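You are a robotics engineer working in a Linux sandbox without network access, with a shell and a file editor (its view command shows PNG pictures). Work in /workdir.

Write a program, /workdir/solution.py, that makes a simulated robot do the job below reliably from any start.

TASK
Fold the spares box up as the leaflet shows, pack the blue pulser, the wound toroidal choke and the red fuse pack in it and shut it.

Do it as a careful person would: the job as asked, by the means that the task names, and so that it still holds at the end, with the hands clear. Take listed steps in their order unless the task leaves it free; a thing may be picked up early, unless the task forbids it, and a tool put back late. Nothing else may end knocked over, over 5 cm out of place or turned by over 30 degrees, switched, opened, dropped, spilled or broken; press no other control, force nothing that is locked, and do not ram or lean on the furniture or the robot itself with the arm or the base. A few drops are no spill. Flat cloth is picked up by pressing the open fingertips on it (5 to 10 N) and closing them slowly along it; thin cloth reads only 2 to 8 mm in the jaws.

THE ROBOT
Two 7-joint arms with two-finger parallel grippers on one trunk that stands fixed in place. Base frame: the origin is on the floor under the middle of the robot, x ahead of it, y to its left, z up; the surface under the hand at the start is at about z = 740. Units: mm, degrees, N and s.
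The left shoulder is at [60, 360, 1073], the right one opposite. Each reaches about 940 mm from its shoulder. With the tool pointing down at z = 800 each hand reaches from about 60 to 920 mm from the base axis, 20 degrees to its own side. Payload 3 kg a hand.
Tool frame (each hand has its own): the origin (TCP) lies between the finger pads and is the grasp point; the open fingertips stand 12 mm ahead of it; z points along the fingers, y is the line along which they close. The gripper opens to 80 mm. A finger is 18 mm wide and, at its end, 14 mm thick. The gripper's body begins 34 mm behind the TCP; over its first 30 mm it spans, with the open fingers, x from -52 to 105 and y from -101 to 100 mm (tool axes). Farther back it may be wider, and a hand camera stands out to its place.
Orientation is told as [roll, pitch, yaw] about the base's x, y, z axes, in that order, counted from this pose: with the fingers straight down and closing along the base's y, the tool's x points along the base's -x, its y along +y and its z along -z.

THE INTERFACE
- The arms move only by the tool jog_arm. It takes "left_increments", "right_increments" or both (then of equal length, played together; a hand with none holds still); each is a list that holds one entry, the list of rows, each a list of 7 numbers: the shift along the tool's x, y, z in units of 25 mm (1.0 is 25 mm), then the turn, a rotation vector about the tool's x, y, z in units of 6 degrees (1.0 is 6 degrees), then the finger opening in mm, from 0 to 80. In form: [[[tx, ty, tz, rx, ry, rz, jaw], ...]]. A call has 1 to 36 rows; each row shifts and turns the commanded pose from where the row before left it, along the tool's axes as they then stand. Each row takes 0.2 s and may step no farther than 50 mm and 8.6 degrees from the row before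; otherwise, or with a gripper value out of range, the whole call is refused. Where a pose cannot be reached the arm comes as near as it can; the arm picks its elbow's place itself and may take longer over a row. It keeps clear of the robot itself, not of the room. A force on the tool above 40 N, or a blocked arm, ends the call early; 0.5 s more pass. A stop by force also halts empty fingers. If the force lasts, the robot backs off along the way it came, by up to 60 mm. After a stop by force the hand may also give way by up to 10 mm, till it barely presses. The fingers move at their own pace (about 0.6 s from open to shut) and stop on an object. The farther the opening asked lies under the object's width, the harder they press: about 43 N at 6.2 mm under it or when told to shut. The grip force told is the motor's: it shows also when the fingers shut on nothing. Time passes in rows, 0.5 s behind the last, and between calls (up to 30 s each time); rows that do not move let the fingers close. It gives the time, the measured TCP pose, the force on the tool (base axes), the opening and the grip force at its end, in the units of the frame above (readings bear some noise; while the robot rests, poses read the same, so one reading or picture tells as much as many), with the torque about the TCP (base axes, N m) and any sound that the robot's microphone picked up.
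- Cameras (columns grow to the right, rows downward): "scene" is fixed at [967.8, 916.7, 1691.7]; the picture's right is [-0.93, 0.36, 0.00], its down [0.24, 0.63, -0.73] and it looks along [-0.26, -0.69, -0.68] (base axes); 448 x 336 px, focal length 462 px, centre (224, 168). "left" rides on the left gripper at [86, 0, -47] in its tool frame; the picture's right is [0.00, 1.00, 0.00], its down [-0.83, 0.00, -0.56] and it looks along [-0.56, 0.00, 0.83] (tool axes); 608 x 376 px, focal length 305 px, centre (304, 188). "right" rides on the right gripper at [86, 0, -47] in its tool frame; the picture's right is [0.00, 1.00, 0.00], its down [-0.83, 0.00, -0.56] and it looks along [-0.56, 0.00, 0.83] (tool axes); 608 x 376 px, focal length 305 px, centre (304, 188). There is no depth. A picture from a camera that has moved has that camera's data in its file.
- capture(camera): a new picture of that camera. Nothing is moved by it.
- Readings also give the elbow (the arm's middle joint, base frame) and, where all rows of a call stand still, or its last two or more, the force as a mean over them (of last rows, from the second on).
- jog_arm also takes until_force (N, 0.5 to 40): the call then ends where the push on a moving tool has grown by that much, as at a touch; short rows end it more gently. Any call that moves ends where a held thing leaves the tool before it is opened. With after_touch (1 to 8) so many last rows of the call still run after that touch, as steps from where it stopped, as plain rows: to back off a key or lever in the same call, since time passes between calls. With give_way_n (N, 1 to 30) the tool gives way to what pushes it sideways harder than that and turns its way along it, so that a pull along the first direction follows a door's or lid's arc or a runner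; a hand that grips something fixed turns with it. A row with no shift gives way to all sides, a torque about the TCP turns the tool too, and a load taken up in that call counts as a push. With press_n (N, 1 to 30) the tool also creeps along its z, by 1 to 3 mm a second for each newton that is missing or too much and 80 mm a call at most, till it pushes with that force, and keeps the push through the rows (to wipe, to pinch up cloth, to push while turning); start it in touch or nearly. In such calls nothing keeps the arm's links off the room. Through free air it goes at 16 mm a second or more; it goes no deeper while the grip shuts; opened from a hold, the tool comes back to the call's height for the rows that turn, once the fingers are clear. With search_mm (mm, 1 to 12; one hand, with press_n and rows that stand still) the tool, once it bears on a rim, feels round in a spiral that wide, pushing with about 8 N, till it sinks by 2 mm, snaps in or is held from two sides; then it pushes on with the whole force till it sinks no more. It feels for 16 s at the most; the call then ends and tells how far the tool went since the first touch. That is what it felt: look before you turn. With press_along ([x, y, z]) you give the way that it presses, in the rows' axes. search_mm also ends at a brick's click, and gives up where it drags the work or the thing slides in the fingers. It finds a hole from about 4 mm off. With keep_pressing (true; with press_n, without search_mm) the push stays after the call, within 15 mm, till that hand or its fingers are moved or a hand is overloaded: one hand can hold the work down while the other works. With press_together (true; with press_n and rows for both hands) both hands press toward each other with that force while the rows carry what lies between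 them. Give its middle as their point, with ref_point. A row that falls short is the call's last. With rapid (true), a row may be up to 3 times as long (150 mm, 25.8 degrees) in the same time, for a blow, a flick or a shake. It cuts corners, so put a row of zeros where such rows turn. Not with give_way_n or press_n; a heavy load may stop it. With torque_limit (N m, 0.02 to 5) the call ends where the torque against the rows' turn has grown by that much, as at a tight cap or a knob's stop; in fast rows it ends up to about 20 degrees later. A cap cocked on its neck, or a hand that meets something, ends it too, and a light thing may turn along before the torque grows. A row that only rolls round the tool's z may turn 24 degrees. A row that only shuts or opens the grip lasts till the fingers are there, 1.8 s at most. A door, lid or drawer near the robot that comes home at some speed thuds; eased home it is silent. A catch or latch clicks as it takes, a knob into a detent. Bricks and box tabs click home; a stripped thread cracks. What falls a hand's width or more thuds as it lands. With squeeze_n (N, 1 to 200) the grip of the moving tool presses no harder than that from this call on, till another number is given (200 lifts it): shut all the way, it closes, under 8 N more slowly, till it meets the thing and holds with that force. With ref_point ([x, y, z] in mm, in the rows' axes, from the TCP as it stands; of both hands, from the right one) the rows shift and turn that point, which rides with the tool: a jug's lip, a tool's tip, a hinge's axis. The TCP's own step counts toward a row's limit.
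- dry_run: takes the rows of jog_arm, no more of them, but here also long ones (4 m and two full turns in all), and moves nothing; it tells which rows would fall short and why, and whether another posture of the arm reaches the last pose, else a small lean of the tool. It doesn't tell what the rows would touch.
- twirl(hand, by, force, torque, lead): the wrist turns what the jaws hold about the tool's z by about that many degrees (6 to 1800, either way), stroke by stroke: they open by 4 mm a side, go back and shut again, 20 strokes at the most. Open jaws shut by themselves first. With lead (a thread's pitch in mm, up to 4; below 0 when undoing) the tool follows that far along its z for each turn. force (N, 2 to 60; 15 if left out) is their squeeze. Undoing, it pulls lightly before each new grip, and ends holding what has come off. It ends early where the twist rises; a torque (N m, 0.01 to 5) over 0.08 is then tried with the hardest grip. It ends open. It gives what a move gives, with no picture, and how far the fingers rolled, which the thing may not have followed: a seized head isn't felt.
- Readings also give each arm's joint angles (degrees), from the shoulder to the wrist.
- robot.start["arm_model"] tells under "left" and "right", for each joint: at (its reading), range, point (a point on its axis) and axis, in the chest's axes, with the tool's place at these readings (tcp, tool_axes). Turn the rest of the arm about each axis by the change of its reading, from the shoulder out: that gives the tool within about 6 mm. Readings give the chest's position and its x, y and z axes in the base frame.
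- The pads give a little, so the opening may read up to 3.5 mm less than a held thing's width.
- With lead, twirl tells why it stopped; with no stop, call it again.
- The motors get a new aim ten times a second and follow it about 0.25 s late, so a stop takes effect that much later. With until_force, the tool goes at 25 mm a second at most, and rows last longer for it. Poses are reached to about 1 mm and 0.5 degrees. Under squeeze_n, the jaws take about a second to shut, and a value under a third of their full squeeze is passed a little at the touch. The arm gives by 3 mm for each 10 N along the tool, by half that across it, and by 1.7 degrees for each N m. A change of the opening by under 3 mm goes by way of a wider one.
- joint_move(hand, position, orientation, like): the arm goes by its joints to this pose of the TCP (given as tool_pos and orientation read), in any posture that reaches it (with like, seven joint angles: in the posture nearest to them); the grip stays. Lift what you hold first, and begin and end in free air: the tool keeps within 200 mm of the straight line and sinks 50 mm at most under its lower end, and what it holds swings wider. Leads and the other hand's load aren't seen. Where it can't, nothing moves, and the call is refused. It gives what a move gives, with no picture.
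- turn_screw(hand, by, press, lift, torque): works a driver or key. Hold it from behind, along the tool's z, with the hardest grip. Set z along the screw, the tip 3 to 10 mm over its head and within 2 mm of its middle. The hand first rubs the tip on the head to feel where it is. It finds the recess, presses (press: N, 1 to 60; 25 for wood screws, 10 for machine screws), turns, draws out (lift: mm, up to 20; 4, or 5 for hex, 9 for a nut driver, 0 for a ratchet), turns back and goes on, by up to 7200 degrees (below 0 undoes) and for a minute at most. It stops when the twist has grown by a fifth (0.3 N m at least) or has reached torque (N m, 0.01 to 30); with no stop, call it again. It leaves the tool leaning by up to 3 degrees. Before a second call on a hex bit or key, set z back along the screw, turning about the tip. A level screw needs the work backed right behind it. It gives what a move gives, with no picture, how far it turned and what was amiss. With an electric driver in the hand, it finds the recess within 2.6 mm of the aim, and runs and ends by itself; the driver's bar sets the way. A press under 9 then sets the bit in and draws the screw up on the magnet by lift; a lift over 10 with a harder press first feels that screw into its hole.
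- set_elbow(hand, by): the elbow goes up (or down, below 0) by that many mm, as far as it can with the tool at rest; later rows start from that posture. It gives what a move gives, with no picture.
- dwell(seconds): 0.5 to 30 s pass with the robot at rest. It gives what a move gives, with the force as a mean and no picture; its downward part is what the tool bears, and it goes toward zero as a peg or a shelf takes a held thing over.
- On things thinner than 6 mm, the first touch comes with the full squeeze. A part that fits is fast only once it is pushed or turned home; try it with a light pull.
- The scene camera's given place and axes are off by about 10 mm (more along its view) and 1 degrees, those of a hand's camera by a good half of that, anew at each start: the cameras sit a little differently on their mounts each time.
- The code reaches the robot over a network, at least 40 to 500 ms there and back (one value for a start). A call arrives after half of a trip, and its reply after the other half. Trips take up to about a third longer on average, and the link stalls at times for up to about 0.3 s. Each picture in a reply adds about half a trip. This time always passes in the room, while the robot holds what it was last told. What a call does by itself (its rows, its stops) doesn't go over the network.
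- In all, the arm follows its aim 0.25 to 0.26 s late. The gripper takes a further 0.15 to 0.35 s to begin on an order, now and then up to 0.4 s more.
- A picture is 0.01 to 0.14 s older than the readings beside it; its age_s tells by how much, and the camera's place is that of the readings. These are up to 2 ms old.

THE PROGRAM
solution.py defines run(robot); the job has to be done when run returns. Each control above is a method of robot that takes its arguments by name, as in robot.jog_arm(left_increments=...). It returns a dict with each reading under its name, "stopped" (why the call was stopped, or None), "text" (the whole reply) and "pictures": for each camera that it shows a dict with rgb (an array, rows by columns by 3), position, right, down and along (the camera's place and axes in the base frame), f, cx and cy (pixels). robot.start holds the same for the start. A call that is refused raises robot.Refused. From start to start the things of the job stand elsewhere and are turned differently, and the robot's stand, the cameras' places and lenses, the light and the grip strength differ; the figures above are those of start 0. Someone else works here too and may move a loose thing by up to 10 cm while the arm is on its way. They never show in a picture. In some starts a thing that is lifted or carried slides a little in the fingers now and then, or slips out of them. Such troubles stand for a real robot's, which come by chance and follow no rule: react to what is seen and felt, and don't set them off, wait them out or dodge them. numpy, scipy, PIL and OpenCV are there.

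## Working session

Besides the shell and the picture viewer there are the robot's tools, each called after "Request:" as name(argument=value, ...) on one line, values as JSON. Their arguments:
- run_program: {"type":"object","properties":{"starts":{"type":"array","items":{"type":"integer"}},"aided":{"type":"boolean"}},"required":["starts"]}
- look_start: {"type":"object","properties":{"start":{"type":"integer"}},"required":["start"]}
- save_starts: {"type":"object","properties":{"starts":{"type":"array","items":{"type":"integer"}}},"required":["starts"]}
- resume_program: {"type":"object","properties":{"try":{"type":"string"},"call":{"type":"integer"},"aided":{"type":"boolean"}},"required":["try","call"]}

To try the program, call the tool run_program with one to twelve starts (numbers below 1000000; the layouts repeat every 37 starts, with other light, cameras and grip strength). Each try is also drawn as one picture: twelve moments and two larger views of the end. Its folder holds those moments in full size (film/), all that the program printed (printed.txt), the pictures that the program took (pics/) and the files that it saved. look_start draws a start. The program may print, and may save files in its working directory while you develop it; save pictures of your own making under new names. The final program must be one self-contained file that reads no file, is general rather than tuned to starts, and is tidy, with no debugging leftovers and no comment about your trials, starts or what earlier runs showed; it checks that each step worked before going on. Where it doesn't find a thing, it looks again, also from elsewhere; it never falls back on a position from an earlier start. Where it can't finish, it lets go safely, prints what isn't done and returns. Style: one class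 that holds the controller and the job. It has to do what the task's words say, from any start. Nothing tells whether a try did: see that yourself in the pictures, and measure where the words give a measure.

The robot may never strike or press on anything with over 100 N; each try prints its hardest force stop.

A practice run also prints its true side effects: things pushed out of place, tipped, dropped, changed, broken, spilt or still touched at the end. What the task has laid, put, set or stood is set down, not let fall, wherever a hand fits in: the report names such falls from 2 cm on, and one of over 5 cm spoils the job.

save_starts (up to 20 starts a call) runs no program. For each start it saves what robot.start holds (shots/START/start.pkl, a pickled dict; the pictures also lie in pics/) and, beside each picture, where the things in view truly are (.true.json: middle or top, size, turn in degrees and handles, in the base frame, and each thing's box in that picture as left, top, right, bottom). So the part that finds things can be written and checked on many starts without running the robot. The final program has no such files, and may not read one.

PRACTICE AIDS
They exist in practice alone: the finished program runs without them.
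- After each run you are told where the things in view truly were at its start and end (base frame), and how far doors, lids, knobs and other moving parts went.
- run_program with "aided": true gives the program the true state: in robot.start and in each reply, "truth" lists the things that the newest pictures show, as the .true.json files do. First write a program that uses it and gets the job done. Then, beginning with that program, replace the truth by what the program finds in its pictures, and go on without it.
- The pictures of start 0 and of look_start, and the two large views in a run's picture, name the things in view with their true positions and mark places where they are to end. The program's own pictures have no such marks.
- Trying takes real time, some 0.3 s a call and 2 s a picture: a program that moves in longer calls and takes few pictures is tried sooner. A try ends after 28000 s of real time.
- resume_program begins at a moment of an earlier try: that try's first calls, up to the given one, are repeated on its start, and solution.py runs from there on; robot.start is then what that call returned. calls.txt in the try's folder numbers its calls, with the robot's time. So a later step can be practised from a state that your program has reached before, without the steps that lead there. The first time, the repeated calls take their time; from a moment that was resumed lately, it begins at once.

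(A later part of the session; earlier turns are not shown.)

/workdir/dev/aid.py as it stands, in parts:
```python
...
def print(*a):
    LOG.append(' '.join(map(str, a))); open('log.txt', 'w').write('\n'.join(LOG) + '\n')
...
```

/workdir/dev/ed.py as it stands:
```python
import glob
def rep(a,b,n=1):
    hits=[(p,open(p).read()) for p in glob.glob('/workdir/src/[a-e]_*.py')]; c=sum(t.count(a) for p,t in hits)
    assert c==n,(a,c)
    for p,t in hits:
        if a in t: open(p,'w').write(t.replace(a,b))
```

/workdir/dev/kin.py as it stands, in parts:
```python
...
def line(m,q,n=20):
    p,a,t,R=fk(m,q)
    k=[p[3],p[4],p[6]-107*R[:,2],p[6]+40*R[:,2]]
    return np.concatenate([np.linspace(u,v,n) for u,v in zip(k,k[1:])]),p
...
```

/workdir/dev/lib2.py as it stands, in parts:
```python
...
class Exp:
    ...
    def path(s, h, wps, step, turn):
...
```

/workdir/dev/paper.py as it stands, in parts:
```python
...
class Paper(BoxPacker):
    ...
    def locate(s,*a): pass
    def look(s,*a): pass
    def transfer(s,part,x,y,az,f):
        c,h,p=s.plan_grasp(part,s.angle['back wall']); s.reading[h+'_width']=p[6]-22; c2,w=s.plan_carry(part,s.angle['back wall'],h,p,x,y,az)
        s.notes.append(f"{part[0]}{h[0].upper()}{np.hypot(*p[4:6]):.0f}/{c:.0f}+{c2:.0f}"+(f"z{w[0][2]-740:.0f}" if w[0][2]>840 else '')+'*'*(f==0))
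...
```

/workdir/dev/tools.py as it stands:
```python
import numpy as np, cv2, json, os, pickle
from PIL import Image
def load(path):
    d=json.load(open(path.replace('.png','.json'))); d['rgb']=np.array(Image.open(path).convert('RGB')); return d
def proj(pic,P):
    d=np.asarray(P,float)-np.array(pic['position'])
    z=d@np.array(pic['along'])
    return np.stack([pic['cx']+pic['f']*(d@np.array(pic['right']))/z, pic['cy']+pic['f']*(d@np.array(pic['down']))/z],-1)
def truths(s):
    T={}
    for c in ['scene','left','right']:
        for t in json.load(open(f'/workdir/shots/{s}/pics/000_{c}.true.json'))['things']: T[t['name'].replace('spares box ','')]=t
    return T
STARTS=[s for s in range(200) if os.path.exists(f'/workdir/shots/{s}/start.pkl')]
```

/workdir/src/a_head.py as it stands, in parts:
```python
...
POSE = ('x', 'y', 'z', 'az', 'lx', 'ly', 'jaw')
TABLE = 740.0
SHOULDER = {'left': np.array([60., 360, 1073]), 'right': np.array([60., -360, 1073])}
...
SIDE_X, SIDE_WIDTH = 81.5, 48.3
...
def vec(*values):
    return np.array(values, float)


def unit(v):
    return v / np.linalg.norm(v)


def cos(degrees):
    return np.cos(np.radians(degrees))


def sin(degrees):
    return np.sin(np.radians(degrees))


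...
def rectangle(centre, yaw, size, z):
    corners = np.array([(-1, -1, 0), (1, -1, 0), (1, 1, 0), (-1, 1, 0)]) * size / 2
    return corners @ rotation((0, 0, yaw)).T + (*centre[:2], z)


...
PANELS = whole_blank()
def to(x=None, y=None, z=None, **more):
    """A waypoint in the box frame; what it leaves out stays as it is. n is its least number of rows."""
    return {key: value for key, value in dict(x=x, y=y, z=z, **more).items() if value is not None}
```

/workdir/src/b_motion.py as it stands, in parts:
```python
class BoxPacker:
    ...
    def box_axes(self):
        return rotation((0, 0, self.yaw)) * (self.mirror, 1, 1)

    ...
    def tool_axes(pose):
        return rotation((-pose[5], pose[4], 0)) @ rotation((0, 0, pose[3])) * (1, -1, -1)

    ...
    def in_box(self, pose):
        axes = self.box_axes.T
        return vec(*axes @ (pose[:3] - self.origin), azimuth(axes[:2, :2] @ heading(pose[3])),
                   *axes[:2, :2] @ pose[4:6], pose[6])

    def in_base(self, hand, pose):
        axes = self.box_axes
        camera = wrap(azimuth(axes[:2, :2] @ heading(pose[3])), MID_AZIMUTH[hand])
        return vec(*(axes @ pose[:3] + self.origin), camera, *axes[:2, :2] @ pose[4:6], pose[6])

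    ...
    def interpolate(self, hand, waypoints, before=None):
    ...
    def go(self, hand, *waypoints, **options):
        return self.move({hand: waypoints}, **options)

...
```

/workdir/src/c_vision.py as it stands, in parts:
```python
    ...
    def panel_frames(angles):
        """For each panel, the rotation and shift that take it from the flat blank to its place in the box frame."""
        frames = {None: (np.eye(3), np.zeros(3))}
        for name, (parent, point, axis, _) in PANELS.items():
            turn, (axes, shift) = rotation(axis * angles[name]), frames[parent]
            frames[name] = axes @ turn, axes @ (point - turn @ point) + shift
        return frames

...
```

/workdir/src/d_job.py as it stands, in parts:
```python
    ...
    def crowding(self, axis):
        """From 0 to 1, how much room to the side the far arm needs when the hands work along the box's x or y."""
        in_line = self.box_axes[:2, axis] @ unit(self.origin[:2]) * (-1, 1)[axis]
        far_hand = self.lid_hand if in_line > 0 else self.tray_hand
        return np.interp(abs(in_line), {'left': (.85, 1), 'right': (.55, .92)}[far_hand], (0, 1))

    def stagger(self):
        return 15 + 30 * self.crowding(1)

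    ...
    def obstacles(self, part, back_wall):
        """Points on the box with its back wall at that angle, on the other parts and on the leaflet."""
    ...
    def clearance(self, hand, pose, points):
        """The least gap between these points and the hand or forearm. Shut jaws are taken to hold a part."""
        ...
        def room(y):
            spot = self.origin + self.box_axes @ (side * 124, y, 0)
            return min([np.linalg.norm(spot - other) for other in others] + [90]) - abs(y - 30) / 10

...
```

```bash
cd /workdir; cat > dev/S <<'E'
#!/bin/bash
# short log: only troubles and the state after each step
for d in /workdir/runs/$1*; do echo "== $(basename $d)"; python3 - $d/log.txt <<'P'
import sys,re
st={};out=[];last=''
for l in open(sys.argv[1]):
    l=re.sub(' +',' ',l.strip()).replace('[ ','[')
    if not l.startswith('#'): out.append('\n  '+l[:200]+'\n  '); continue
    f=l.split()[1]; st.update({k:v for k,v in re.findall(r' ([A-Z]+|flip.)=(-?\d+)',l)})
    if '//' in l and not re.search('click',l): out.append('\n  '+l.replace('approached as far as the arm can','')[:230]+'\n  ')
    if f=='rise': out.append(l.split()[0]+' '+','.join(k+v for k,v in st.items())+' '); st={}
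print(''.join(out).replace('\n  \n','\n'))
P
done
E
chmod +x dev/S; dev/S 072
```

```text
== 072_start15

  yaw -110.0 [566. -26. 740.] right -1
  #14 flipl0,LS33 #25 RS86,RF-31,RB-31 
  #30 fold_panel t64 A[-58.8 2.1 27. ] F[0 0 4] w30 | box=[4 3]0t0 LS=135 er=5 // stopped in row 22 (left hand): t
  #32 LS84,LF-17,LB-17 #38 LS77,LF85 #44 RF85,RS80 #50 LB85 #56 RB86 #66 WT6,IW68 #72 FW41,IW42 #90 LS88,LB86,RB86,RS89,RF90,LF90,FW89,WT85,IW96,BW0 #95 WT82 #109 FL66 
  #117 lift_edge t261 A[-123.7 200.6 24.4] F[-1 0 1] w30 | box=[2 1]0t0 LW=1 RW=1 // stopped in row 3 (left hand): th
  #121 LW7,RW1 #133 LW98 #144 RW98 #152 FL57,RB86,LID0,flipl9 #165 BW38 #177  #189  #205 FL88,BW90,LID92,LB90 
== 072_start19

  yaw -102.0 [517. -79. 740.] left 1
  #10 flipr9 #20 flipr0,LS34 #30 RS86,RF-31,RB-31 #37 LS85,LF-27,LB-27 #43 LS79,LF85 #49 flipr9,RF85,RS80 #55 flipr9,LS77,LB85 #61 RB84,flipr9 #72 flipr0,WT4,IW71 #78 FW41,IW44 #96 flipr0,LS88,LB85,RB84,RS89,LF90,RF90,FW89,WT85,IW95 #101 WT83,flipr9 #112 flipr0,FL63 #123 LW98,RW2 #134 RW98 #139 flipr9,WT81,IW98 #147 FL56,RB86,LID0,flipl0 #160 BW39,flipl9,flipr9 #172 flipr9 
  #176 hover t410 B[181.1 21.3 259.2] F[-1 -1 -1] w50 | box=[0 0]0t0 er=7 // the right forearm leant on something, up to 30 N // stopped in row 13 (right hand): the arm was blocked (forearm on something outside); the commanded pose 
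  #177 hover t413 B[185.4 21. 258.3] F[0 0 1] w50 A[-391.5 -120.4 300.2] F[-1 1 -1] w70 | // the right forearm leant on something, up to 52 N // hardest press of base, trunk or arm so far: 51 N // stopped in row 5 (right hand): the 
  #178 hover t417 B[200. 19.8 256.2] F[0 0 -1] w50 A[-391. -119.5 300.3] F[1 0 0] w70 | // the right forearm leant on something, up to 114 N // hardest press of base, trunk or arm so far: 111 N // stopped in row 8 (right hand): the 
  packing the red fuse pack: a hand was stopped
  #179 rise t418 A[-391.9 -119.9 300.2] F[-1 -1 0] w70 B[199.4 19.5 256.3] F[-1 1 0] w50 | // hardest press of base, trunk or arm so far: 111 N
  #179  
  #183 hover t420 B[222.4 19.6 81.3] F[0 -1 0] w50 | er=4 // hardest press of base, trunk or arm so far: 111 N
  #185 hover t421 B[221.5 19.7 81.6] F[1 0 0] w50 | // hardest press of base, trunk or arm so far: 111 N
  #186 pick t422 B[221.9 18.4 62.4] F[0 0 0] w50 | er=2 // right hand out of reach, : row 1 (row 1: the arm would meet the robot's body; short by 4.0 mm and 0.0 degrees) // hardest press of base, trunk or arm so far: 111 N
  packing the red fuse pack: a hand could not reach its place
  #187 let_go t424 B[222.1 19.1 61.9] F[0 0 0] w0 | // right hand out of reach, : row 1 (row 1: the arm would meet the robot's body; short by 5.0 mm and 0.0 degrees) // hardest press of base, trunk or arm so far: 111 N
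  #188 let_go t425 B[222.1 19. 61.9] F[0 0 0] w16 | // hardest press of base, trunk or arm so far: 111 N
  #189 rise t428 B[223.4 18.9 161.6] F[0 0 0] w16 | er=7 // the right forearm leant on something, up to 50 N // hardest press of base, trunk or arm so far: 111 N // stopped in row 4 (right hand): the arm was blocked (forearm on some
  #189  
  #190 rise t429 A[-391.9 -120. 299.9] F[0 0 1] w70 B[219.5 17.8 170.5] F[0 0 0] w16 | // the right forearm leant on something, up to 52 N // hardest press of base, trunk or arm so far: 111 N // stopped in row 6 (right hand): the ar
  #190  
  #191 rise t431 A[-391.6 -120.1 300.1] F[0 1 0] w70 B[220.5 17.7 170.1] F[0 0 0] w16 | // the right forearm leant on something, up to 35 N // hardest press of base, trunk or arm so far: 111 N // stopped in row 2 (right hand): the a
  #191  
  #192 rise t434 A[-392.1 -124.9 300.2] F[0 -1 1] w70 B[221.3 15.3 172.4] F[1 0 0] w16 | // the right forearm leant on something, up to 72 N // hardest press of base, trunk or arm so far: 111 N // stopped in row 2 (right hand): the 
  #192  
  #193 rise t435 A[-391.7 -123.3 299.9] F[0 0 0] w70 B[221.6 16.2 172.2] F[-1 0 -1] w16 | // the right forearm leant on something, up to 35 N // hardest press of base, trunk or arm so far: 111 N // stopped in row 3 (right hand): the
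  #193  
  #194 rise t438 A[-391.4 -121.9 300.9] F[0 0 1] w70 B[221.7 16.2 170.9] F[0 -1 0] w16 | // the right forearm leant on something, up to 52 N // hardest press of base, trunk or arm so far: 111 N // stopped in row 9 (right hand): the 
  #194  
  Not done: a hand was stopped, and all that follows it.
  #195 rise t441 B[223.8 13.8 190.6] F[1 0 0] w16 | // the right forearm leant on something, up to 70 N // hardest press of base, trunk or arm so far: 111 N // stopped in row 3 (right hand): the arm was blocked (forearm on something
  #195  
  #196 rise t443 A[-392.3 -121.4 300.7] F[-1 -1 0] w70 B[221.7 15.9 200.1] F[0 0 0] w16 | // hardest press of base, trunk or arm so far: 111 N
  #196  
== 072_start27

  yaw 84.0 [665. 41. 740.] left -1
  #9 flipl9 #14 flipl9 #23 flipl0,LS34 #34 RS87,RF-32,RB-32 #41 LS85,LF-25,LB-25 #47 flipl9,LS78,LF86 #53 RS80,RF85 #60 LB84,flipl0 #66 flipl9,RB86 #76 WT64,IW7 #82 FW42,WT46,IW0 #97 LS89,RS89,LB81,RB83,LF90,RF90,FW90,WT90,IW90 #102  #113 flipl9,FL61 #123 flipl0,LW98,RW2 #133 RW98 #138 flipl9 #146 FL50,RB86,LID15 #159 LB84,BW25,LID13 #171  #183  #200 LB90,BW88,LID93,RB90,FL86 
== 072_start32

  yaw -16.0 [547. 3. 740.] left 1
  #15 bear_on t30 A[-143.5 30.3 0.1] F[0 0 0] w30 | // stopped in row 3 (left hand): th
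  #16 bear_on t32 A[-137.6 31. 1. ] F[-1 -1 1] w30 B[27.3 -33.9 4.6] F[-1 0 0] w80 | box=[2 0]-1t0 // stopped in row 9 (right hand): t
  #22 LS34 
  #26 hold_and_reach t49 B[144.9 -29.7 21.3] F[-2 0 3] w30 A[-33.1 34.9 21.4] F[0 0 0] w80 | // stopped in row 6 (right hand): t
  #28 skim_table t54 B[147.1 -27.6 20.4] F[-1 0 4] w30 | box=[1 -1]0t0 // stopped in row 3 (right hand): t
  #29 skim_table t61 B[147.6 -25.7 20.5] F[-2 1 5] w30 A[-31.5 34.7 5.4] F[-1 0 4] w80 | box=[2 -1]0t0 // stopped in row 33 (right hand):
  #31 skim_table t64 B[149.6 -26.3 17.2] F[0 1 -1] w29 | // stopped in row 3 (right hand): t
  #33 skim_table t75 B[148.4 -22.8 14.9] F[1 1 4] w30 | box=[2 -2]0t0 // stopped in row 15 (right hand):
  #49 RS86,RF-28,RB-30 #56 LS84,LF-22,LB-22 #62 LS78,LF86 #68 RS80,RF84 #74 LB86 #80 RS69,RB98 #89 WT4,IW69 #95 FW43,IW41 
  #101 roll_front t245 B[1.4 -77.6 47.6] F[1 2 3] w60 | box=[1 5]0t0 RS=79 LF=89 RF=88 LB=96 RB=109 FW=85 WT=11 IW=87 // stopped in row 14 (right hand):
  #109 roll_front t259 B[2.2 -76.7 6.9] F[-1 0 2] w9 | box=[3 -1]0t0 WT=72 // stopped in row 2 (right hand): t
  #115 LS88,RS88,LB81,RB98,LF89,RF90,FW90,WT81,IW99 #120 WT78,IW101 #131 FL64 
  #140 fold_panel t331 A[-57.9 225.3 16.7] F[0 0 0] w30 | box=[5 1]-2t0 LW=4 // left hand out of reach, : row 21 (row 21: the arm would meet the other arm; short by 4.0 mm and 0.0 degrees)
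  folding a wing: a hand could not reach its place
  #141 rise t332 A[-57.1 225.2 38.3] F[0 1 0] w30 B[60.1 192.9 27.3] F[1 0 1] w59 | box=[4 1]-2t0 // left hand out of reach, : row 1 (row 1: the arm would meet the other arm; short by 15.0 mm and 0.0 degrees)
  #141 LW4,RW1 #142  
  #153 fold_panel t357 A[-56.4 225.6 13.6] F[-3 1 3] w30 | LW=158 // left hand out of reach, : row 22 (row 22: the arm would meet the other arm; short by 4.0 mm and 0.0 degrees)
  folding a wing: a hand could not reach its place
  #154 rise t358 A[-54.6 225.7 21.3] F[0 0 3] w30 B[58.6 191.7 23.8] F[-1 0 0] w60 | box=[2 0]-1t0 LW=143 // left hand out of reach, : row 1 (row 1: the arm would meet the other arm; short by 32.0 mm and 0.0 degrees)
  #154 LW143 #155 LW81 
  Not done: folding a wing, and all that follows it.
  #158  
```

```bash
cd /workdir; ls runs/072_start19/film; python -c "
from PIL import Image
import glob
F=sorted(glob.glob('runs/072_start19/film/*'))[-2:]+[f'shots/{s}/pics/000_scene.png' for s in (19,32,4,15,29,0)]
W=Image.new('RGB',(448*4,336*2))
for i,f in enumerate(F): W.paste(Image.open(f).resize((448,336)),(448*(i%4),336*(i//4)))
W.save('pics/a.png')"; grep -E '^#(17[0-6]) ' runs/072_start19/log.txt | cut -c1-600 | sed 's/  */ /g'; for s in 15 19 27 32; do grep -o -E ' er=-?[0-9]+' runs/072_start$s/log.txt | tr -d '\n' | sed 's/ er=/ /g'; echo; done
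```

```text
00_0s.png
01_26s.png
02_44s.png
03_70s.png
04_109s.png
05_145s.png
06_178s.png
07_229s.png
08_286s.png
09_354s.png
10_405s.png
11_443s.png
#170 transfer t405 B[26. 40.3 74. ] F[0 1 0] w50 | 
#172 rise t407 B[ 25.7 39.9 198.7] F[ 0 1 -1] w50 | er=1 flipr=9
#176 hover t410 B[181.1 21.3 259.2] F[-1 -1 -1] w50 | box=[0 0]0t0 er=7 // the right forearm leant on something, up to 30 N // stopped in row 13 (right hand): the arm was blocked (forearm on something outside); the commanded pose is now the measured one
 2 5 1 4 2 4 1 -1 1 -1 -3 -5 -3 0
 -3 0 2 0 4 1 -1 -4 0 -5 0 -4 -1 -5 -3 2 -4 -1 1 -1 1 -1 1 -1 -5 -7 -4 0 -2 1 7 4 2 7
 3 1 4 1 3 5 3 1 3 1 3 1 3 1 5 1 5 2 7 5 -6 -2 0
 2 4 2 0 2 0 2 -1 -3 0
```

View /workdir/pics/a.png

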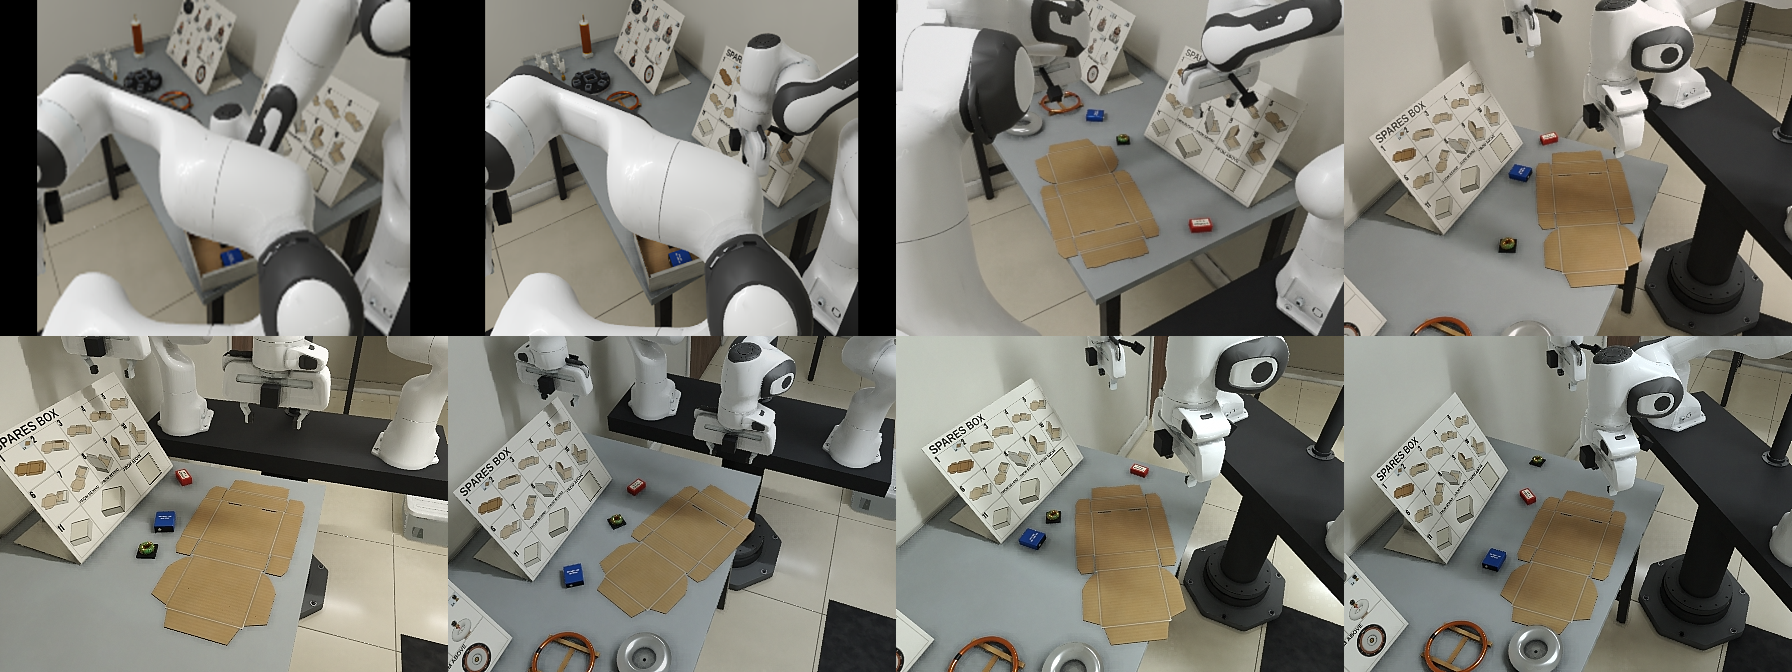

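```bash
cd /workdir; cat > /tmp/w.py <<'E'
import sys;sys.path.insert(0,'dev')
from tools import *
out=[]
for s in (6,12,3,16):
  T=truths(s); 
  if 'leaflet' not in T: continue
  L=T['leaflet']; a=np.radians(L['yaw']); R=np.array([[np.cos(a),-np.sin(a)],[np.sin(a),np.cos(a)]]); col=[]
  for z in (740,0):
    u,v=np.meshgrid(np.arange(-100,1100,3.),np.arange(400,-700,-3.)); P=np.stack([u,v],-1)@R.T+L['centre'][:2]
    pic=load(f'shots/{s}/pics/000_right.png'); q=proj(pic,np.dstack([P,np.full(u.shape,z)])).astype('f4'); im=cv2.remap(pic['rgb'],q[...,0],q[...,1],1)
    for y in range(-600,400,100): cv2.line(im,(0,(400-y)//3),(400 if y>=0 else 30,(400-y)//3),(255,0,255)); cv2.putText(im,str(y),(0,(400-y)//3),0,.4,(255,0,255))
    for x in range(0,1100,200): cv2.putText(im,'|'+str(x),((x+100)//3,360),0,.4,(255,0,255))
    col.append(im)
  out.append(np.vstack(col))
Image.fromarray(np.hstack(out)).save('pics/a.png')
for s in STARTS:
  T=truths(s)
  if 'leaflet' in T and s<37 or s==44:
    L=T['leaflet']; a=np.radians(L['yaw']); R=np.array([[np.cos(a),-np.sin(a)],[np.sin(a),np.cos(a)]]); f=lambda p:((np.array(p[:2])-L['centre'][:2])@R).astype(int).tolist()
    print(s,f((60,-360)),f(T['spares box']['centre']),int((T['spares box']['yaw']-L['yaw'])%360),end=' | ')
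E
python /tmp/w.py
```

```text
1 [529, -11] [43, -411] 90 | 2 [755, -354] [104, -395] 88 | 3 [772, -418] [97, -369] 76 | 4 [456, -1] [36, -377] 94 | 5 [566, -46] [108, -402] 113 | 8 [677, -451] [56, -381] 92 | 9 [698, -396] [13, -353] 100 | 10 [457, -21] [52, -408] 94 | 13 [526, 15] [96, -365] 103 | 14 [583, 42] [206, -357] 117 | 15 [606, -46] [118, -406] 73 | 16 [445, -94] [-19, -364] 107 | 19 [461, -186] [-26, -409] 71 | 20 [549, 9] [141, -359] 74 | 21 [466, -104] [-39, -400] 99 | 22 [448, -3] [97, -374] 116 | 23 [611, -26] [159, -402] 112 | 25 [471, 6] [14, -348] 104 | 26 [414, -70] [-75, -394] 92 | 27 [660, 19] [77, -412] 267 | 28 [521, 16] [63, -375] 108 | 29 [680, -399] [-18, -361] 123 | 31 [482, -68] [86, -362] 107 | 32 [680, -443] [79, -355] 119 | 33 [587, -17] [231, -367] 111 | 34 [646, -458] [-9, -381] 103 | 35 [490, -91] [-31, -329] 244 | 36 [664, -504] [-37, -426] 87 | 44 [608, -24] [182, -385] 76 | 
```

View /workdir/pics/a.png

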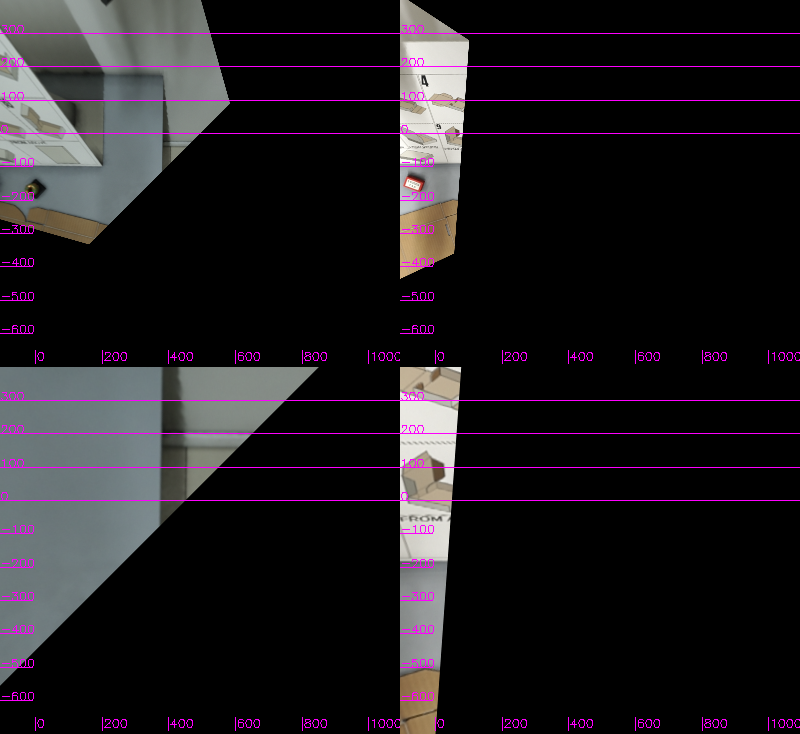

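```bash
cd /workdir; cat > dev/G <<'E'
#!/bin/bash
# G run from to
awk -v a=$2 -v b=$3 '/^#/{n=substr($1,2)+0} n>=a && n<=b' /workdir/runs/$1*/log.txt | sed 's/  */ /g; s/\[ /[/g; s/ \]/]/g; s/ e[lr]=-*[0-9]*//g; s/ flip.=.//g' | cut -c1-${4:-170}
E
chmod +x dev/G; dev/G 072_start15 114 120; dev/G 072_start32 136 140;  dev/G 072_start32 13 21; dev/G 072_start27 142 146; dev/G 072_start27 155 200 | grep -v hover; dev/G 072_start15 156 205 | grep -v -E 'hover|rise'
```

```text
#114 bear_on t256 B[64.8 193.2 4.4] F[0 -4 17] w61 | 
#115 bear_on t258 A[-124.6 201. 0.4] F[-11 -2 6] w30 | 
#116 lift_edge t260 A[-118.9 201.9 22.] F[-17 1 0] w30 | box=[5 2]0t6 LW=4 RW=6
#117 lift_edge t261 A[-123.7 200.6 24.4] F[-1 0 1] w30 | box=[2 1]0t0 LW=1 RW=1 // stopped in row 3 (left hand): th
#118 lift_edge t263 A[-132.6 199. 3.5] F[0 -1 1] w30 B[66.1 195.3 4.4] F[4 -2 20] w60 | box=[1 2]0t0
#119 fold_panel t271 A[-50.6 199.4 4.6] F[1 0 2] w30 | box=[3 3]0t0 LW=7
#120 fold_panel t274 A[-131. 199.9 40.3] F[1 1 0] w30 | 
#136 bear_on t320 A[-123.2 224.6 0.3] F[-10 2 4] w30 | box=[3 1]0t0
#137 bear_on t322 A[-122.4 225. 0.3] F[-12 2 4] w30 | 
#138 lift_edge t324 A[-116.5 225.4 23.2] F[-17 3 0] w30 | box=[6 1]0t6 LW=3 RW=6
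#139 lift_edge t326 A[-133.7 224.3 1.7] F[-1 0 0] w30 | box=[-2 1]0t0 LW=1 RW=1
#140 fold_panel t331 A[-57.9 225.3 16.7] F[0 0 0] w30 | box=[5 1]-2t0 LW=4 // left hand out of reach, approached as far as the arm can: row 21 (row 21: the arm would meet
folding a wing: a hand could not reach its place
#13 lift_edge t28 A[-146. 30.5 2.1] F[0 -1 0] w30 | box=[-1 1]-1t0
#14 skim_table t29 A[-146.8 30.7 0.3] F[0 1 3] w30 | 
#15 bear_on t30 A[-143.5 30.3 0.1] F[0 0 0] w30 | // stopped in row 3 (left hand): th
#16 bear_on t32 A[-137.6 31. 1.] F[-1 -1 1] w30 B[27.3 -33.9 4.6] F[-1 0 0] w80 | box=[2 0]-1t0 // stopped in row 9 (right hand): t
#17 bear_on t34 A[-136.1 29.9 0.4] F[-7 1 2] w30 B[27.4 -34. 4.3] F[5 -3 18] w80 | 
#18 bear_on t36 A[-136. 30. 0.4] F[-15 2 5] w30 | 
#19 lift_edge t38 A[-122.8 29.8 29.4] F[-4 1 -1] w30 | LS=45
#20 lift_edge t40 A[-147.3 29.2 1.5] F[0 0 0] w30 | box=[-3 0]-1t0 LS=18
#21 fold_panel t44 A[-146.1 29.2 48.1] F[0 0 0] w30 | LS=34
#142 raise_lid t373 A[-40.5 274. 14.5] F[1 -2 0] w3 B[80.3 -49. 28.] F[-1 2 1] w3 | box=[-1 -2]0t0 FL=89
#143 raise_lid t381 A[-41. 52.3 207.8] F[1 1 2] w3 | box=[-1 -2]0t3 RB=88 LID=36 FL=18
#144 raise_lid t386 A[-40. 227.7 199.9] F[0 0 0] w70 | box=[0 -1]0t2 RB=86 LID=15 FL=50
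#145 raise_lid t388 B[81.3 -49.7 27.4] F[0 0 -1] w40 | box=[0 -1]0t0
#146 rise t390 B[80.6 -48.6 199.7] F[0 -1 0] w40 | 
#155 transfer t414 B[21.2 -28.3 20.5] F[0 1 0] w55 |
#156 transfer t416 B[20.7 -28.8 8.6] F[-1 -1 4] w55 | 
#157 transfer t420 B[19.8 -28.1 75.3] F[0 0 0] w65 | box=[1 0]0t0 LID=13
#159 rise t421 B[18.6 -27.5 200.5] F[0 0 -1] w65 | 
#166 pick t433 B[254.6 -122.9 3.4] F[-1 -1 3] w41 | 
#167 transfer t439 B[26.4 40.2 20.1] F[0 1 0] w41 |
#168 transfer t442 B[26.2 39.6 6.5] F[0 0 2] w42 | 
#169 transfer t444 B[26. 40.8 73.9] F[-1 -1 1] w50 | 
#171 rise t446 B[26.7 39.6 199.9] F[0 0 0] w50 |
#178 pick t457 B[244.3 2.1 3.1] F[1 1 1] w29 | 
#179 transfer t465 B[-38.2 13. 14.] F[0 0 0] w29 |
#180 transfer t468 B[-38.3 12.1 6.] F[-1 0 3] w30 | 
#181 transfer t470 B[-38.4 13.2 73.4] F[-1 1 -1] w40 | 
#183 rise t472 B[-39. 11.7 198.] F[0 1 -1] w40 | 
#187 station t482 A[-83.9 252.8 299.9] F[1 1 0] w70 B[7.2 -76.5 198.8] F[-1 0 -1] w40 |
#188 station t485 A[-22.5 256.9 201.2] F[0 0 0] w40 B[22.8 -107.4 199.] F[0 0 1] w50 |
#189 shut_lid t488 A[-21.2 258.3 83.2] F[0 1 0] w40 B[23.2 -90.2 25.6] F[0 0 0] w50 | 
#190 shut_lid t491 A[-22.2 89.4 173.6] F[0 1 0] w40 | box=[-1 -1]0t0 LB=88 BW=67 LID=30
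#191 shut_lid t493 A[-21.8 15.9 133.5] F[0 1 1] w40 | box=[-1 0]0t0 LB=90 BW=90 LID=39
#192 shut_lid t495 B[22.6 -141.5 69.9] F[-1 0 0] w30 | RB=90
#193 shut_lid t497 A[-21.9 -15. 88.8] F[0 0 1] w39 | box=[-1 -1]0t0 LID=68
#194 shut_lid t500 B[24.4 -81.4 58.3] F[-2 -8 -8] w30 | box=[0 -1]-1t0 LID=65 FL=78
#195 shut_lid t501 B[24.1 -71.9 57.2] F[1 -6 -10] w30 | box=[0 -3]-1t0 FL=97
#196 shut_lid t503 A[-22.6 -20.4 73.2] F[0 2 6] w40 B[23.2 -76. 58.7] F[1 -2 -3] w30 | box=[-1 -5]-1t0 LID=79 FL=112
#197 shut_lid t505 B[22.9 -136.4 61.5] F[0 -1 0] w30 | LID=81 FL=94
#198 shut_lid t509 A[-23.8 -23.1 53.1] F[0 0 1] w40 | box=[-1 -6]-1t0 BW=88 LID=93 FL=86
#199 shut_lid t510 A[-24.5 -23.7 75.4] F[0 -1 0] w40 | 
#200 rise t512 A[-22.9 -22.5 201.3] F[0 0 0] w40 B[22.2 -139.4 199.4] F[0 0 0] w30 | 
#156 park t357 B[249.6 -317.8 299.1] F[0 0 -1] w40 | box=[0 0]0t0 BW=38
#160 pick t366 A[-133.1 397.5 4.3] F[0 0 0] w55 | 
#161 transfer t373 A[19.4 -28.6 14.3] F[0 0 0] w55 |
#162 transfer t375 A[19.6 -28.5 7.3] F[0 0 2] w55 | 
#163 transfer t377 A[19.9 -29.4 73.8] F[0 0 0] w65 | 
#172 pick t388 A[-193.1 192.4 3.] F[0 0 0] w41 |
#173 transfer t394 A[25.8 39.5 13.8] F[0 0 -1] w41 | 
#174 transfer t396 A[25.8 40. 6.] F[0 -1 1] w41 | 
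#175 transfer t398 A[25.9 39.4 73.1] F[0 0 0] w51 | 
#184 pick t409 A[-249.7 58.4 2.8] F[0 0 0] w52 |
#185 transfer t413 A[-39.7 12.3 13.1] F[1 0 0] w52 | 
#186 transfer t415 A[-38.7 11.9 5.7] F[1 0 2] w52 | 
#187 transfer t417 A[-38.7 11.6 72.7] F[0 0 0] w62 | 
#193 station t425 B[22.7 -107.7 199.1] F[1 1 0] w50 A[-22.1 254.1 197.9] F[0 0 -1] w40 |
#194 shut_lid t427 A[-23. 253.1 89.6] F[0 0 0] w40 B[21.8 -90. 26.] F[1 0 1] w50 | FL=59
#195 shut_lid t430 A[-22.4 88.7 171.6] F[-1 1 -1] w40 | BW=86 LID=6
#196 shut_lid t432 A[-23.1 15.3 133.4] F[0 0 1] w40 | box=[0 -1]0t0 LB=90 BW=90 LID=39
#197 shut_lid t434 B[22. -143.3 72.1] F[0 0 0] w30 | box=[-1 -2]0t0
#198 shut_lid t436 A[-23. -15.2 87.9] F[0 0 1] w40 | box=[-1 -4]0t0 LID=68
#199 shut_lid t438 B[22.1 -81.4 60.2] F[0 -5 -5] w30 | box=[0 -3]-1t0 LID=66 FL=84
#200 shut_lid t439 B[22. -73.3 59.8] F[0 -4 -8] w30 | FL=97
#201 shut_lid t441 A[-21.7 -19.3 73.1] F[0 3 6] w40 B[22.6 -76.6 59.8] F[0 -2 -3] w30 | LID=78 FL=108
#202 shut_lid t443 B[21.8 -137.9 63.4] F[0 1 1] w30 | LID=81 FL=95
#203 shut_lid t447 A[-22.8 -23. 52.2] F[0 1 1] w40 | box=[-1 -4]-1t0 LID=92 FL=88
#204 shut_lid t448 A[-22.9 -22.8 73.8] F[0 -1 0] w40 | 
```

```bash
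cd /workdir && python - <<'E'
import sys; sys.path.insert(0,'/workdir/dev')
from ed import rep
rep('''    def stretch(self, hand, pose):
        """How far the wrist is from the shoulder in this pose."""
        up = -self.tool_axes(pose)[:, 2]
        gap = SHOULDER[hand] - pose[:3] - 222 * up
        return np.hypot(gap @ up, np.linalg.norm(np.cross(gap, up)) - 88)
''','''    def wrist(self, hand, pose):
        axes = self.tool_axes(pose)
        top = pose[:3] - 222 * axes[:, 2]
        return top + 88 * unit(axes[:, :2] @ axes[:, :2].T @ (SHOULDER[hand] - top))

    def stretch(self, hand, pose):
        return np.linalg.norm(self.wrist(hand, pose) - SHOULDER[hand])
''')
rep('''    def place(self, hand):
''','''    def waypoint(self, pose):
        return dict(zip(POSE, self.in_box(pose)))

    def place(self, hand):
''')
rep("""        top = pose[:3] - 222 * axes[:, 2]
        wrist = top + 88 * unit(axes[:, :2] @ axes[:, :2].T @ (SHOULDER[hand] - top))
""","""        wrist = self.wrist(hand, pose)
""")
rep("""        return min(gap, np.linalg.norm(points - nearest, axis=1).min() - 70)
""","""        to_own_shoulder = np.linalg.norm((wrist - SHOULDER[hand])[:2])
        return min(gap, np.linalg.norm(points - nearest, axis=1).min() - 70, (to_own_shoulder - 250) / 3)
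""")
rep('''    def upward(self, hand):
''','''    def travel(self, hand, *waypoints):
        """Moves a hand through free air. Near the shoulder the elbow swings out, so it is raised again every few rows."""
        poses = self.interpolate(hand, waypoints)
        while poses:
            rows = 4 if min(self.stretch(hand, pose) for pose in poses[:12]) < 480 else 12
            self.go(hand, *map(self.waypoint, poses[:rows]), resumes=0)
            poses = poses[rows:]
            outward = unit(np.cross((0, 0, SHOULDER[hand][1]), self.wrist(hand, self.aim[hand]) - SHOULDER[hand]))
            elbow = self.reading[hand + '_elbow'] - SHOULDER[hand]
            if elbow @ outward > 25 and elbow[1] * np.sign(SHOULDER[hand][1]) > -40:
                self.reading = self.robot.set_elbow(hand=hand, by=100)

    def upward(self, hand):
''')
rep('''        """Takes a hand back toward the robot, then up and out to its own side."""
        side = 1 if hand == 'left' else -1
        back, out = (self.in_box(vec(x, y, TABLE, 0, 0, 0, 0))[:2] for x, y in ((310, 120 + 240 * side), (310, 360 * side)))
''','''        """Takes a hand away from the other one, then up and out to its own side."""
        back, out = (self.in_box(vec(x, y, TABLE, 0, 0, 0, 0))[:2] for x, y in PARKING[hand])
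''')
rep("self.go(hand, self.upward(hand), aside,","self.travel(hand, self.upward(hand), aside,")
rep("FINGER = 9.0","PARKING = {'left': ((430, 340), (440, 430)), 'right': ((410, -170), (440, -260))}\nFINGER = 9.0")
rep("place = dict(zip(POSE, self.in_box(pose)))","place = self.waypoint(pose)")
rep("        self.go(hand, *way)\n","        self.travel(hand, *way)\n")
rep("""        way = [dict(zip(POSE, self.in_box(pose))) for pose in poses]
        self.go(hand, to(z=way[0]['z'], n=3), *way, to(z=floor + 12 + np.hypot(*grasp[4:6]) / 2, n=3), resumes=0)
""","""        way = [self.waypoint(pose) for pose in poses]
        self.travel(hand, to(z=way[0]['z'], n=3), *way, to(z=floor + 12 + np.hypot(*grasp[4:6]) / 2, n=3))
""")
rep("""            if resumes == 0:
""","""            if resumes == 0 or 'blocked' in self.reading['stopped']:
""")
rep("""            return hand, vec(SIDE_X, -30 * self.crowding(0)) * side, 90 - 90 * side, SIDE_WIDTH, vec(0, 0)
""","""            def room(y):
                pose = self.in_base(hand, vec(side * (SIDE_X + SIDE_WIDTH + 16), y, 0, 90 - 90 * side, 0, 0, 30))
                return min(8, self.clearance(hand, pose, self.obstacles())) - abs(y + side * 30 * self.crowding(0)) / 20

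            return hand, vec(side * SIDE_X, max(range(-50, 51, 5), key=room)), 90 - 90 * side, SIDE_WIDTH, vec(0, 0)
""")
rep("hold = to(*hold_at, az","hold = to(*hinge + hold_at, az")
rep("'right side', 35 * self.crowding(0)","'right side', 65 * self.crowding(0)")
rep("(30, -y), 8)","(112, -y), 8)"); rep("(-34, y), 12)","(-115, y), 12)"); rep("(46, -y), 0)","(128, -y), 0)")
rep("(self.stagger() - 5, 172), 0)","(self.stagger() + 10, -103), 0)")
rep("""        for wing, hold_at in (('left wing', (65, 192)), ('right wing', (-51, 200 + 22 * self.crowding(0)))):
""","""        room = self.crowding(0)
        for wing, lean, hold_at in (('left wing', 11 + 5 * room, (124, -8 - 25 * room)), ('right wing', 11, (-124, 22 * room))):
""")
rep("(wing, 178, 10, hold_at, 10)","(wing, 178, lean, hold_at, lean)")
rep("(65, 192, 10, 0)","(47, 192, 16, 0)")
rep('''    def obstacles(self, part, back_wall):
        """Points on the box with its back wall at that angle, on the other parts and on the leaflet."""
        frames = self.panel_frames(dict(self.angle, **{'back wall': back_wall}))
        outlines = [(PANELS[name][3] @ frames[name][0].T + frames[name][1]) @ self.box_axes.T + self.origin for name in PANELS]
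        outlines += [rectangle(centre, yaw, size, TABLE + size[2])
                     for name, (centre, yaw, size) in self.parts.items() if name != part]
''','''    def obstacles(self, part=None, back_wall=None):
        """Points on the other parts, on the leaflet and, with its back wall at that angle, on the box."""
        outlines = [rectangle(centre, yaw, size, TABLE + size[2])
                    for name, (centre, yaw, size) in self.parts.items() if name != part]
        if back_wall is not None:
            frames = self.panel_frames(dict(self.angle, **{'back wall': back_wall}))
            outlines += [(PANELS[name][3] @ frames[name][0].T + frames[name][1]) @ self.box_axes.T + self.origin for name in PANELS]
''')
rep("tries=2","tries=3")
E
dev/P "$(cat dev/ALL)" | sed -E 's/pack.:(c-1|L-1?[0-9]) //g' | grep -E ':|L[0-9]|/[3-9][0-9]|\+[2-9][0-9]'; dev/mk 's.pack()' Aided 072_start19 175
```

```text
Traceback (most recent call last):
AttributeError: type object 'Rb' has no attribute 'set_elbow'
19 -102 LFE:a-32 F:R-3 RW:c-1 | bR30/20+6 wR10/6+9 rR30/18+4
20 -112 F:a-4 LW:L-6 RW:c-1 packr:L-24 | bR0/0+3* bR10/6+2 wR0/6+8 rR0/5+1
Traceback (most recent call last):
AttributeError: type object 'Rb' has no attribute 'set_elbow'
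```

Request:
resume_program(try="072_start19", call=175, aided=true)

```text
start 19: the program ran to its end; ended at 452 s after 31 calls; force stops 0; side effects: none; picture: runs/073_start19/film.png
truly, at the start (base frame, mm): spares box middle [517.0, -79.0, 741.0], turned -102.0 degrees; blue pulser middle [907.0, -284.0, 750.0], turned -36.0 degrees; spares box inside top [518.0, -80.0, 743.0], turned -102.0 degrees; wound toroidal choke middle [746.0, -296.0, 750.0], turned -26.0 degrees; red fuse pack middle [328.0, -269.0, 750.0], turned 66.0 degrees; leaflet middle [541.0, -489.0, 873.0], turned -173.0 degrees; spares box left back ear middle [639.0, 2.0, 741.0], turned to 0.0 degrees (shut 90.0, open 0.0); spares box left side middle [539.0, 24.0, 741.0], turned to -0.0 degrees (shut 90.0, open 0.0); spares box back wall middle [618.0, -101.0, 741.0], turned to -0.0 degrees (shut 90.0, open 0.0); spares box left lid wing middle [737.0, -29.0, 741.0], turned to 0.0 degrees (shut 90.0, open 0.0); spares box right front ear middle [392.0, -160.0, 741.0], turned to -0.0 degrees (shut 90.0, open 0.0); spares box right side middle [494.0, -183.0, 741.0], turned to 0.0 degrees (shut 90.0, open 0.0); spares box lid middle [713.0, -122.0, 741.0], turned to 0.0 degrees (shut 90.0, open 0.0); spares box left front ear middle [437.0, 46.0, 741.0], turned to -0.0 degrees (shut 90.0, open 0.0); spares box front wall middle [416.0, -57.0, 741.0], turned to -0.0 degrees (shut 90.0, open 0.0); spares box right back ear middle [595.0, -204.0, 741.0], turned to 0.0 degrees (shut 90.0, open 0.0)
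truly, at the end (base frame, mm): spares box middle [355.0, -43.0, 741.0], turned -101.0 degrees; blue pulser middle [321.0, -56.0, 753.0], turned 169.0 degrees; spares box inside top [357.0, -43.0, 743.0], turned -101.0 degrees; wound toroidal choke middle [390.0, -76.0, 753.0], turned -101.0 degrees; red fuse pack middle [372.0, -12.0, 753.0], turned -101.0 degrees; spares box wall top middle [280.0, -29.0, 790.0], turned to 80.9 degrees (shut 90.0, open 0.0); spares box left side middle [370.0, 37.0, 766.0], turned to 89.0 degrees (shut 90.0, open 0.0); spares box left back ear middle [442.0, -4.0, 766.0], turned to 84.7 degrees (shut 90.0, open 0.0); spares box left lid wing middle [532.0, -1.0, 833.0], turned to 97.7 degrees (shut 90.0, open 0.0); spares box inner wall middle [284.0, -30.0, 767.0], turned to 98.1 degrees (shut 90.0, open 0.0); spares box left front ear middle [290.0, 23.0, 766.0], turned to 89.6 degrees (shut 90.0, open 0.0); spares box front wall middle [277.0, -28.0, 766.0], turned to 89.5 degrees (shut 90.0, open 0.0); spares box lid middle [527.0, -76.0, 817.0], turned to -0.3 degrees (shut 90.0, open 0.0); spares box back wall middle [451.0, -61.0, 757.0], turned to 38.4 degrees (shut 90.0, open 0.0); spares box right back ear middle [421.0, -111.0, 765.0], turned to 86.0 degrees (shut 90.0, open 0.0); spares box right side middle [340.0, -123.0, 766.0], turned to 90.1 degrees (shut 90.0, open 0.0)
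truly, parts that move: spares box left back ear turns from 90 (shut) to 0 (open) degrees: 0 at the start, -57.7 to 86.6 on the way, 84.7 at the end; spares box left side turns from 90 (shut) to 0 (open) degrees: -0 at the start, -0 to 154.6 on the way, 89 at the end; spares box back wall turns from 90 (shut) to 0 (open) degrees: -0 at the start, -0.8 to 39.2 on the way, 38.4 at the end; spares box left lid wing turns from 90 (shut) to 0 (open) degrees: 0 at the start, 0 to 172 on the way, 97.7 at the end; spares box right front ear turns from 90 (shut) to 0 (open) degrees: -0 at the start, -63.3 to 90 on the way, 89.6 at the end; spares box right side turns from 90 (shut) to 0 (open) degrees: 0 at the start, 0 to 156.3 on the way, 90.1 at the end; spares box lid turns from 90 (shut) to 0 (open) degrees: 0 at the start, -0.4 to 8.6 on the way, -0.3 at the end; spares box left front ear turns from 90 (shut) to 0 (open) degrees: -0 at the start, -57.8 to 90.1 on the way, 89.6 at the end
```

```bash
cd /workdir && dev/L | cut -c1-200; grep -c set_elbow runs/073*/calls.txt
```

```text
#176 travel t411 A[-393. -120.3 300.9] F[0 1 0] w70 | box=[0 0]0t0 LS=89 RS=90 LF=90 RF=90 LB=85 RB=86 FW=90 WT=81 IW=98 BW=39 LW=98 RW=98 FL=56 el=-14 flipl=9 flipr=9
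#177 travel t413 A[-393.4 3.9 300.4] F[0 0 1] w70 | 
#178 travel t414 A[-484.4 -5.8 301.3] F[0 0 1] w70 | el=-12
#179 travel t415 B[57.7 36.4 259.] F[0 0 0] w51 | er=2
#181 travel t418 B[123.2 28.6 259.1] F[1 0 0] w51 | 
#183 travel t421 B[190.7 21.9 258.9] F[-1 0 0] w51 | 
#185 travel t424 B[223. 17.6 188.1] F[0 -1 0] w51 | 
#187 travel t426 B[222.7 18.6 79.2] F[1 0 -2] w51 | er=-1 flipr=0
#189 travel t427 B[222.7 18.5 79.3] F[0 0 0] w51 | 
#190 pick t430 B[224. 18.2 5.6] F[1 0 0] w30 | er=-3
#191 travel t432 B[194.7 17.7 83.3] F[0 0 0] w30 | er=-1
#192 travel t434 B[71.5 17.2 79.6] F[1 0 0] w30 | 
#193 travel t435 B[-37. 11.9 81.6] F[1 1 -1] w30 | 
#194 travel t436 B[-38. 11.4 81.1] F[0 2 0] w30 | 
#195 travel t438 B[-38.5 10.6 81.8] F[0 0 0] w30 | 
#196 travel t439 B[-38.6 10.4 81.7] F[-1 0 0] w30 | er=1
#197 travel t440 B[-38.5 11.3 82.1] F[0 0 -1] w30 | 
#198 travel t442 B[-38.4 10.6 81.8] F[0 0 -1] w30 | 
#199 travel t444 B[-39.4 11.6 29.6] F[0 0 0] w30 | 
#200 transfer t446 B[-37.7 12.1 7.5] F[3 0 5] w30 | box=[-4 1]0t0
#201 transfer t449 B[-38. 10.7 73.8] F[0 0 -1] w40 | 
#203 rise t452 B[-39.2 11.6 199.6] F[0 0 0] w40 | er=3
4
```

```bash
cd /workdir && python - <<'E'
import sys; sys.path.insert(0,'/workdir/dev')
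from ed import rep
rep("""            elbow = self.reading[hand + '_elbow'] - SHOULDER[hand]
            if elbow @ outward > 25 and elbow[1] * np.sign(SHOULDER[hand][1]) > -40:
""","""            if not -130 < (self.reading[hand + '_elbow'] - SHOULDER[hand]) @ outward < (25 if rows == 4 else 80):
""")
p='/workdir/dev/paper.py'; t=open(p).read()
t=t.replace("    def look(s,*a): pass\n","    def look(s,*a): pass\n    def travel(s,h,*w): s.go(h,*w)\n"); open(p,'w').write(t)
E
dev/P "$(cat dev/ALL)" | sed -E 's/pack.:(c-1|L-1?[0-9]) //g; s/RW:c-1 //' | grep -E ':|L[0-9]|/[3-9][0-9]|\+[2-9][0-9]'; dev/mk 's.run()'; cat runs/072_start15/pics/002_left.json; ls runs/072_start15/pics/*.png | xargs -n1 basename | tr '\n' ' '
```

```text
0 -38 | bL20/23+4* bR10/7+2 wR0/1+1 rR0/0+3
1 -91 LFE:a-22 FWra:a-2 F:R-4 | bR0/0+2 wR20/16+2 rR0/1+4
2 -43 | bL20/22+3* bR10/7+2 wR0/3+2 rR0/1+2
3 -59 | bL40/36+3* bR10/7+2 wR10/19+4 rR0/0+3
6 -58 | bL30/29+3* bR10/7+2 wR0/0+1 rR0/1+3
8 -43 | bL40/35+3* bR10/7+2 wR0/3+2 rR0/2+1
9 -36 | bL30/29+3* bR10/8+2 wR10/7+1 rR0/0+3
11 -19 | bL20/22+6 wR10/7+2 rR20/14+4
12 -55 | bL10/38+15 wR0/1+1 rR0/0+2
13 -77 packb:L-24 | bR20/14+6 wR20/13+2 rR10/17+3
15 -110 F:a-7 | bR0/1+4 wR0/1+2 rR0/0+1
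17 -24 | bL40/35+6 wR10/6+1 rR0/1+3
19 -102 LFE:a-32 F:R-3 | bR30/20+6 wR10/6+9 rR30/18+4
20 -112 F:a-4 LW:L-6 packr:L-24 | bR0/0+3* bR10/6+2 wR0/6+8 rR0/5+1
22 -65 packr:a-93 packr:h-30 | bR0/0+2 wR0/0+2 rL10/53+1
23 -70 start:L-6 | bR0/0+2 wR20/15+10 rR20/12+3
25 -80 packr:a-91 packr:h-7 | bR0/1+3 wR0/1+3 rL0/65+1
29 -15 LSfo:a-1 BWfo:L-7 shut:L-2 | bL20/23+4* bR10/8+2 wR10/8+2 rR20/15+4
30 -77 | bL20/22+2* bR10/6+2 wR0/1+2 rR0/0+3
32 -16 LSfo:a-4 | wL0/9+2* bR10/9+2 wR10/8+2 rR10/6+2
35 68 BWfo:R-13 shut:R-3 | bR10/7+2 wR10/6+2 rR0/8+6
36 -45 | bL40/45+3* bR10/7+2 wR0/0+1 rR0/0+2
44 -102 F:a-8 | bR30/20+2* bR10/6+2 wR10/9+3 rR10/8+1
000_left.png 000_right.png 000_scene.png 003_left.png 004_right.png 007_left.png 008_right.png 019_left.png 020_right.png 033_left.png 034_right.png 043_left.png 044_right.png 051_left.png 052_right.png 059_left.png 060_right.png 067_left.png 068_right.png 075_left.png 076_right.png 088_left.png 089_right.png 096_left.png 097_right.png 117_left.png 118_right.png 123_left.png 124_right.png 139_left.png 140_right.png 153_left.png 154_right.png 166_left.png 167_right.png 179_left.png 180_right.png 188_left.png 189_right.png 190_scene.png 193_right.png 200_right.png 202_left.png 203_right.png 204_scene.png 206_right.png 212_right.png 215_left.png 216_right.png 217_scene.png 219_right.png 225_right.png 227_left.png 228_right.png 229_scene.png 244_left.png 245_right.png 246_scene.png cat: runs/072_start15/pics/002_left.json: No such file or directory
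```

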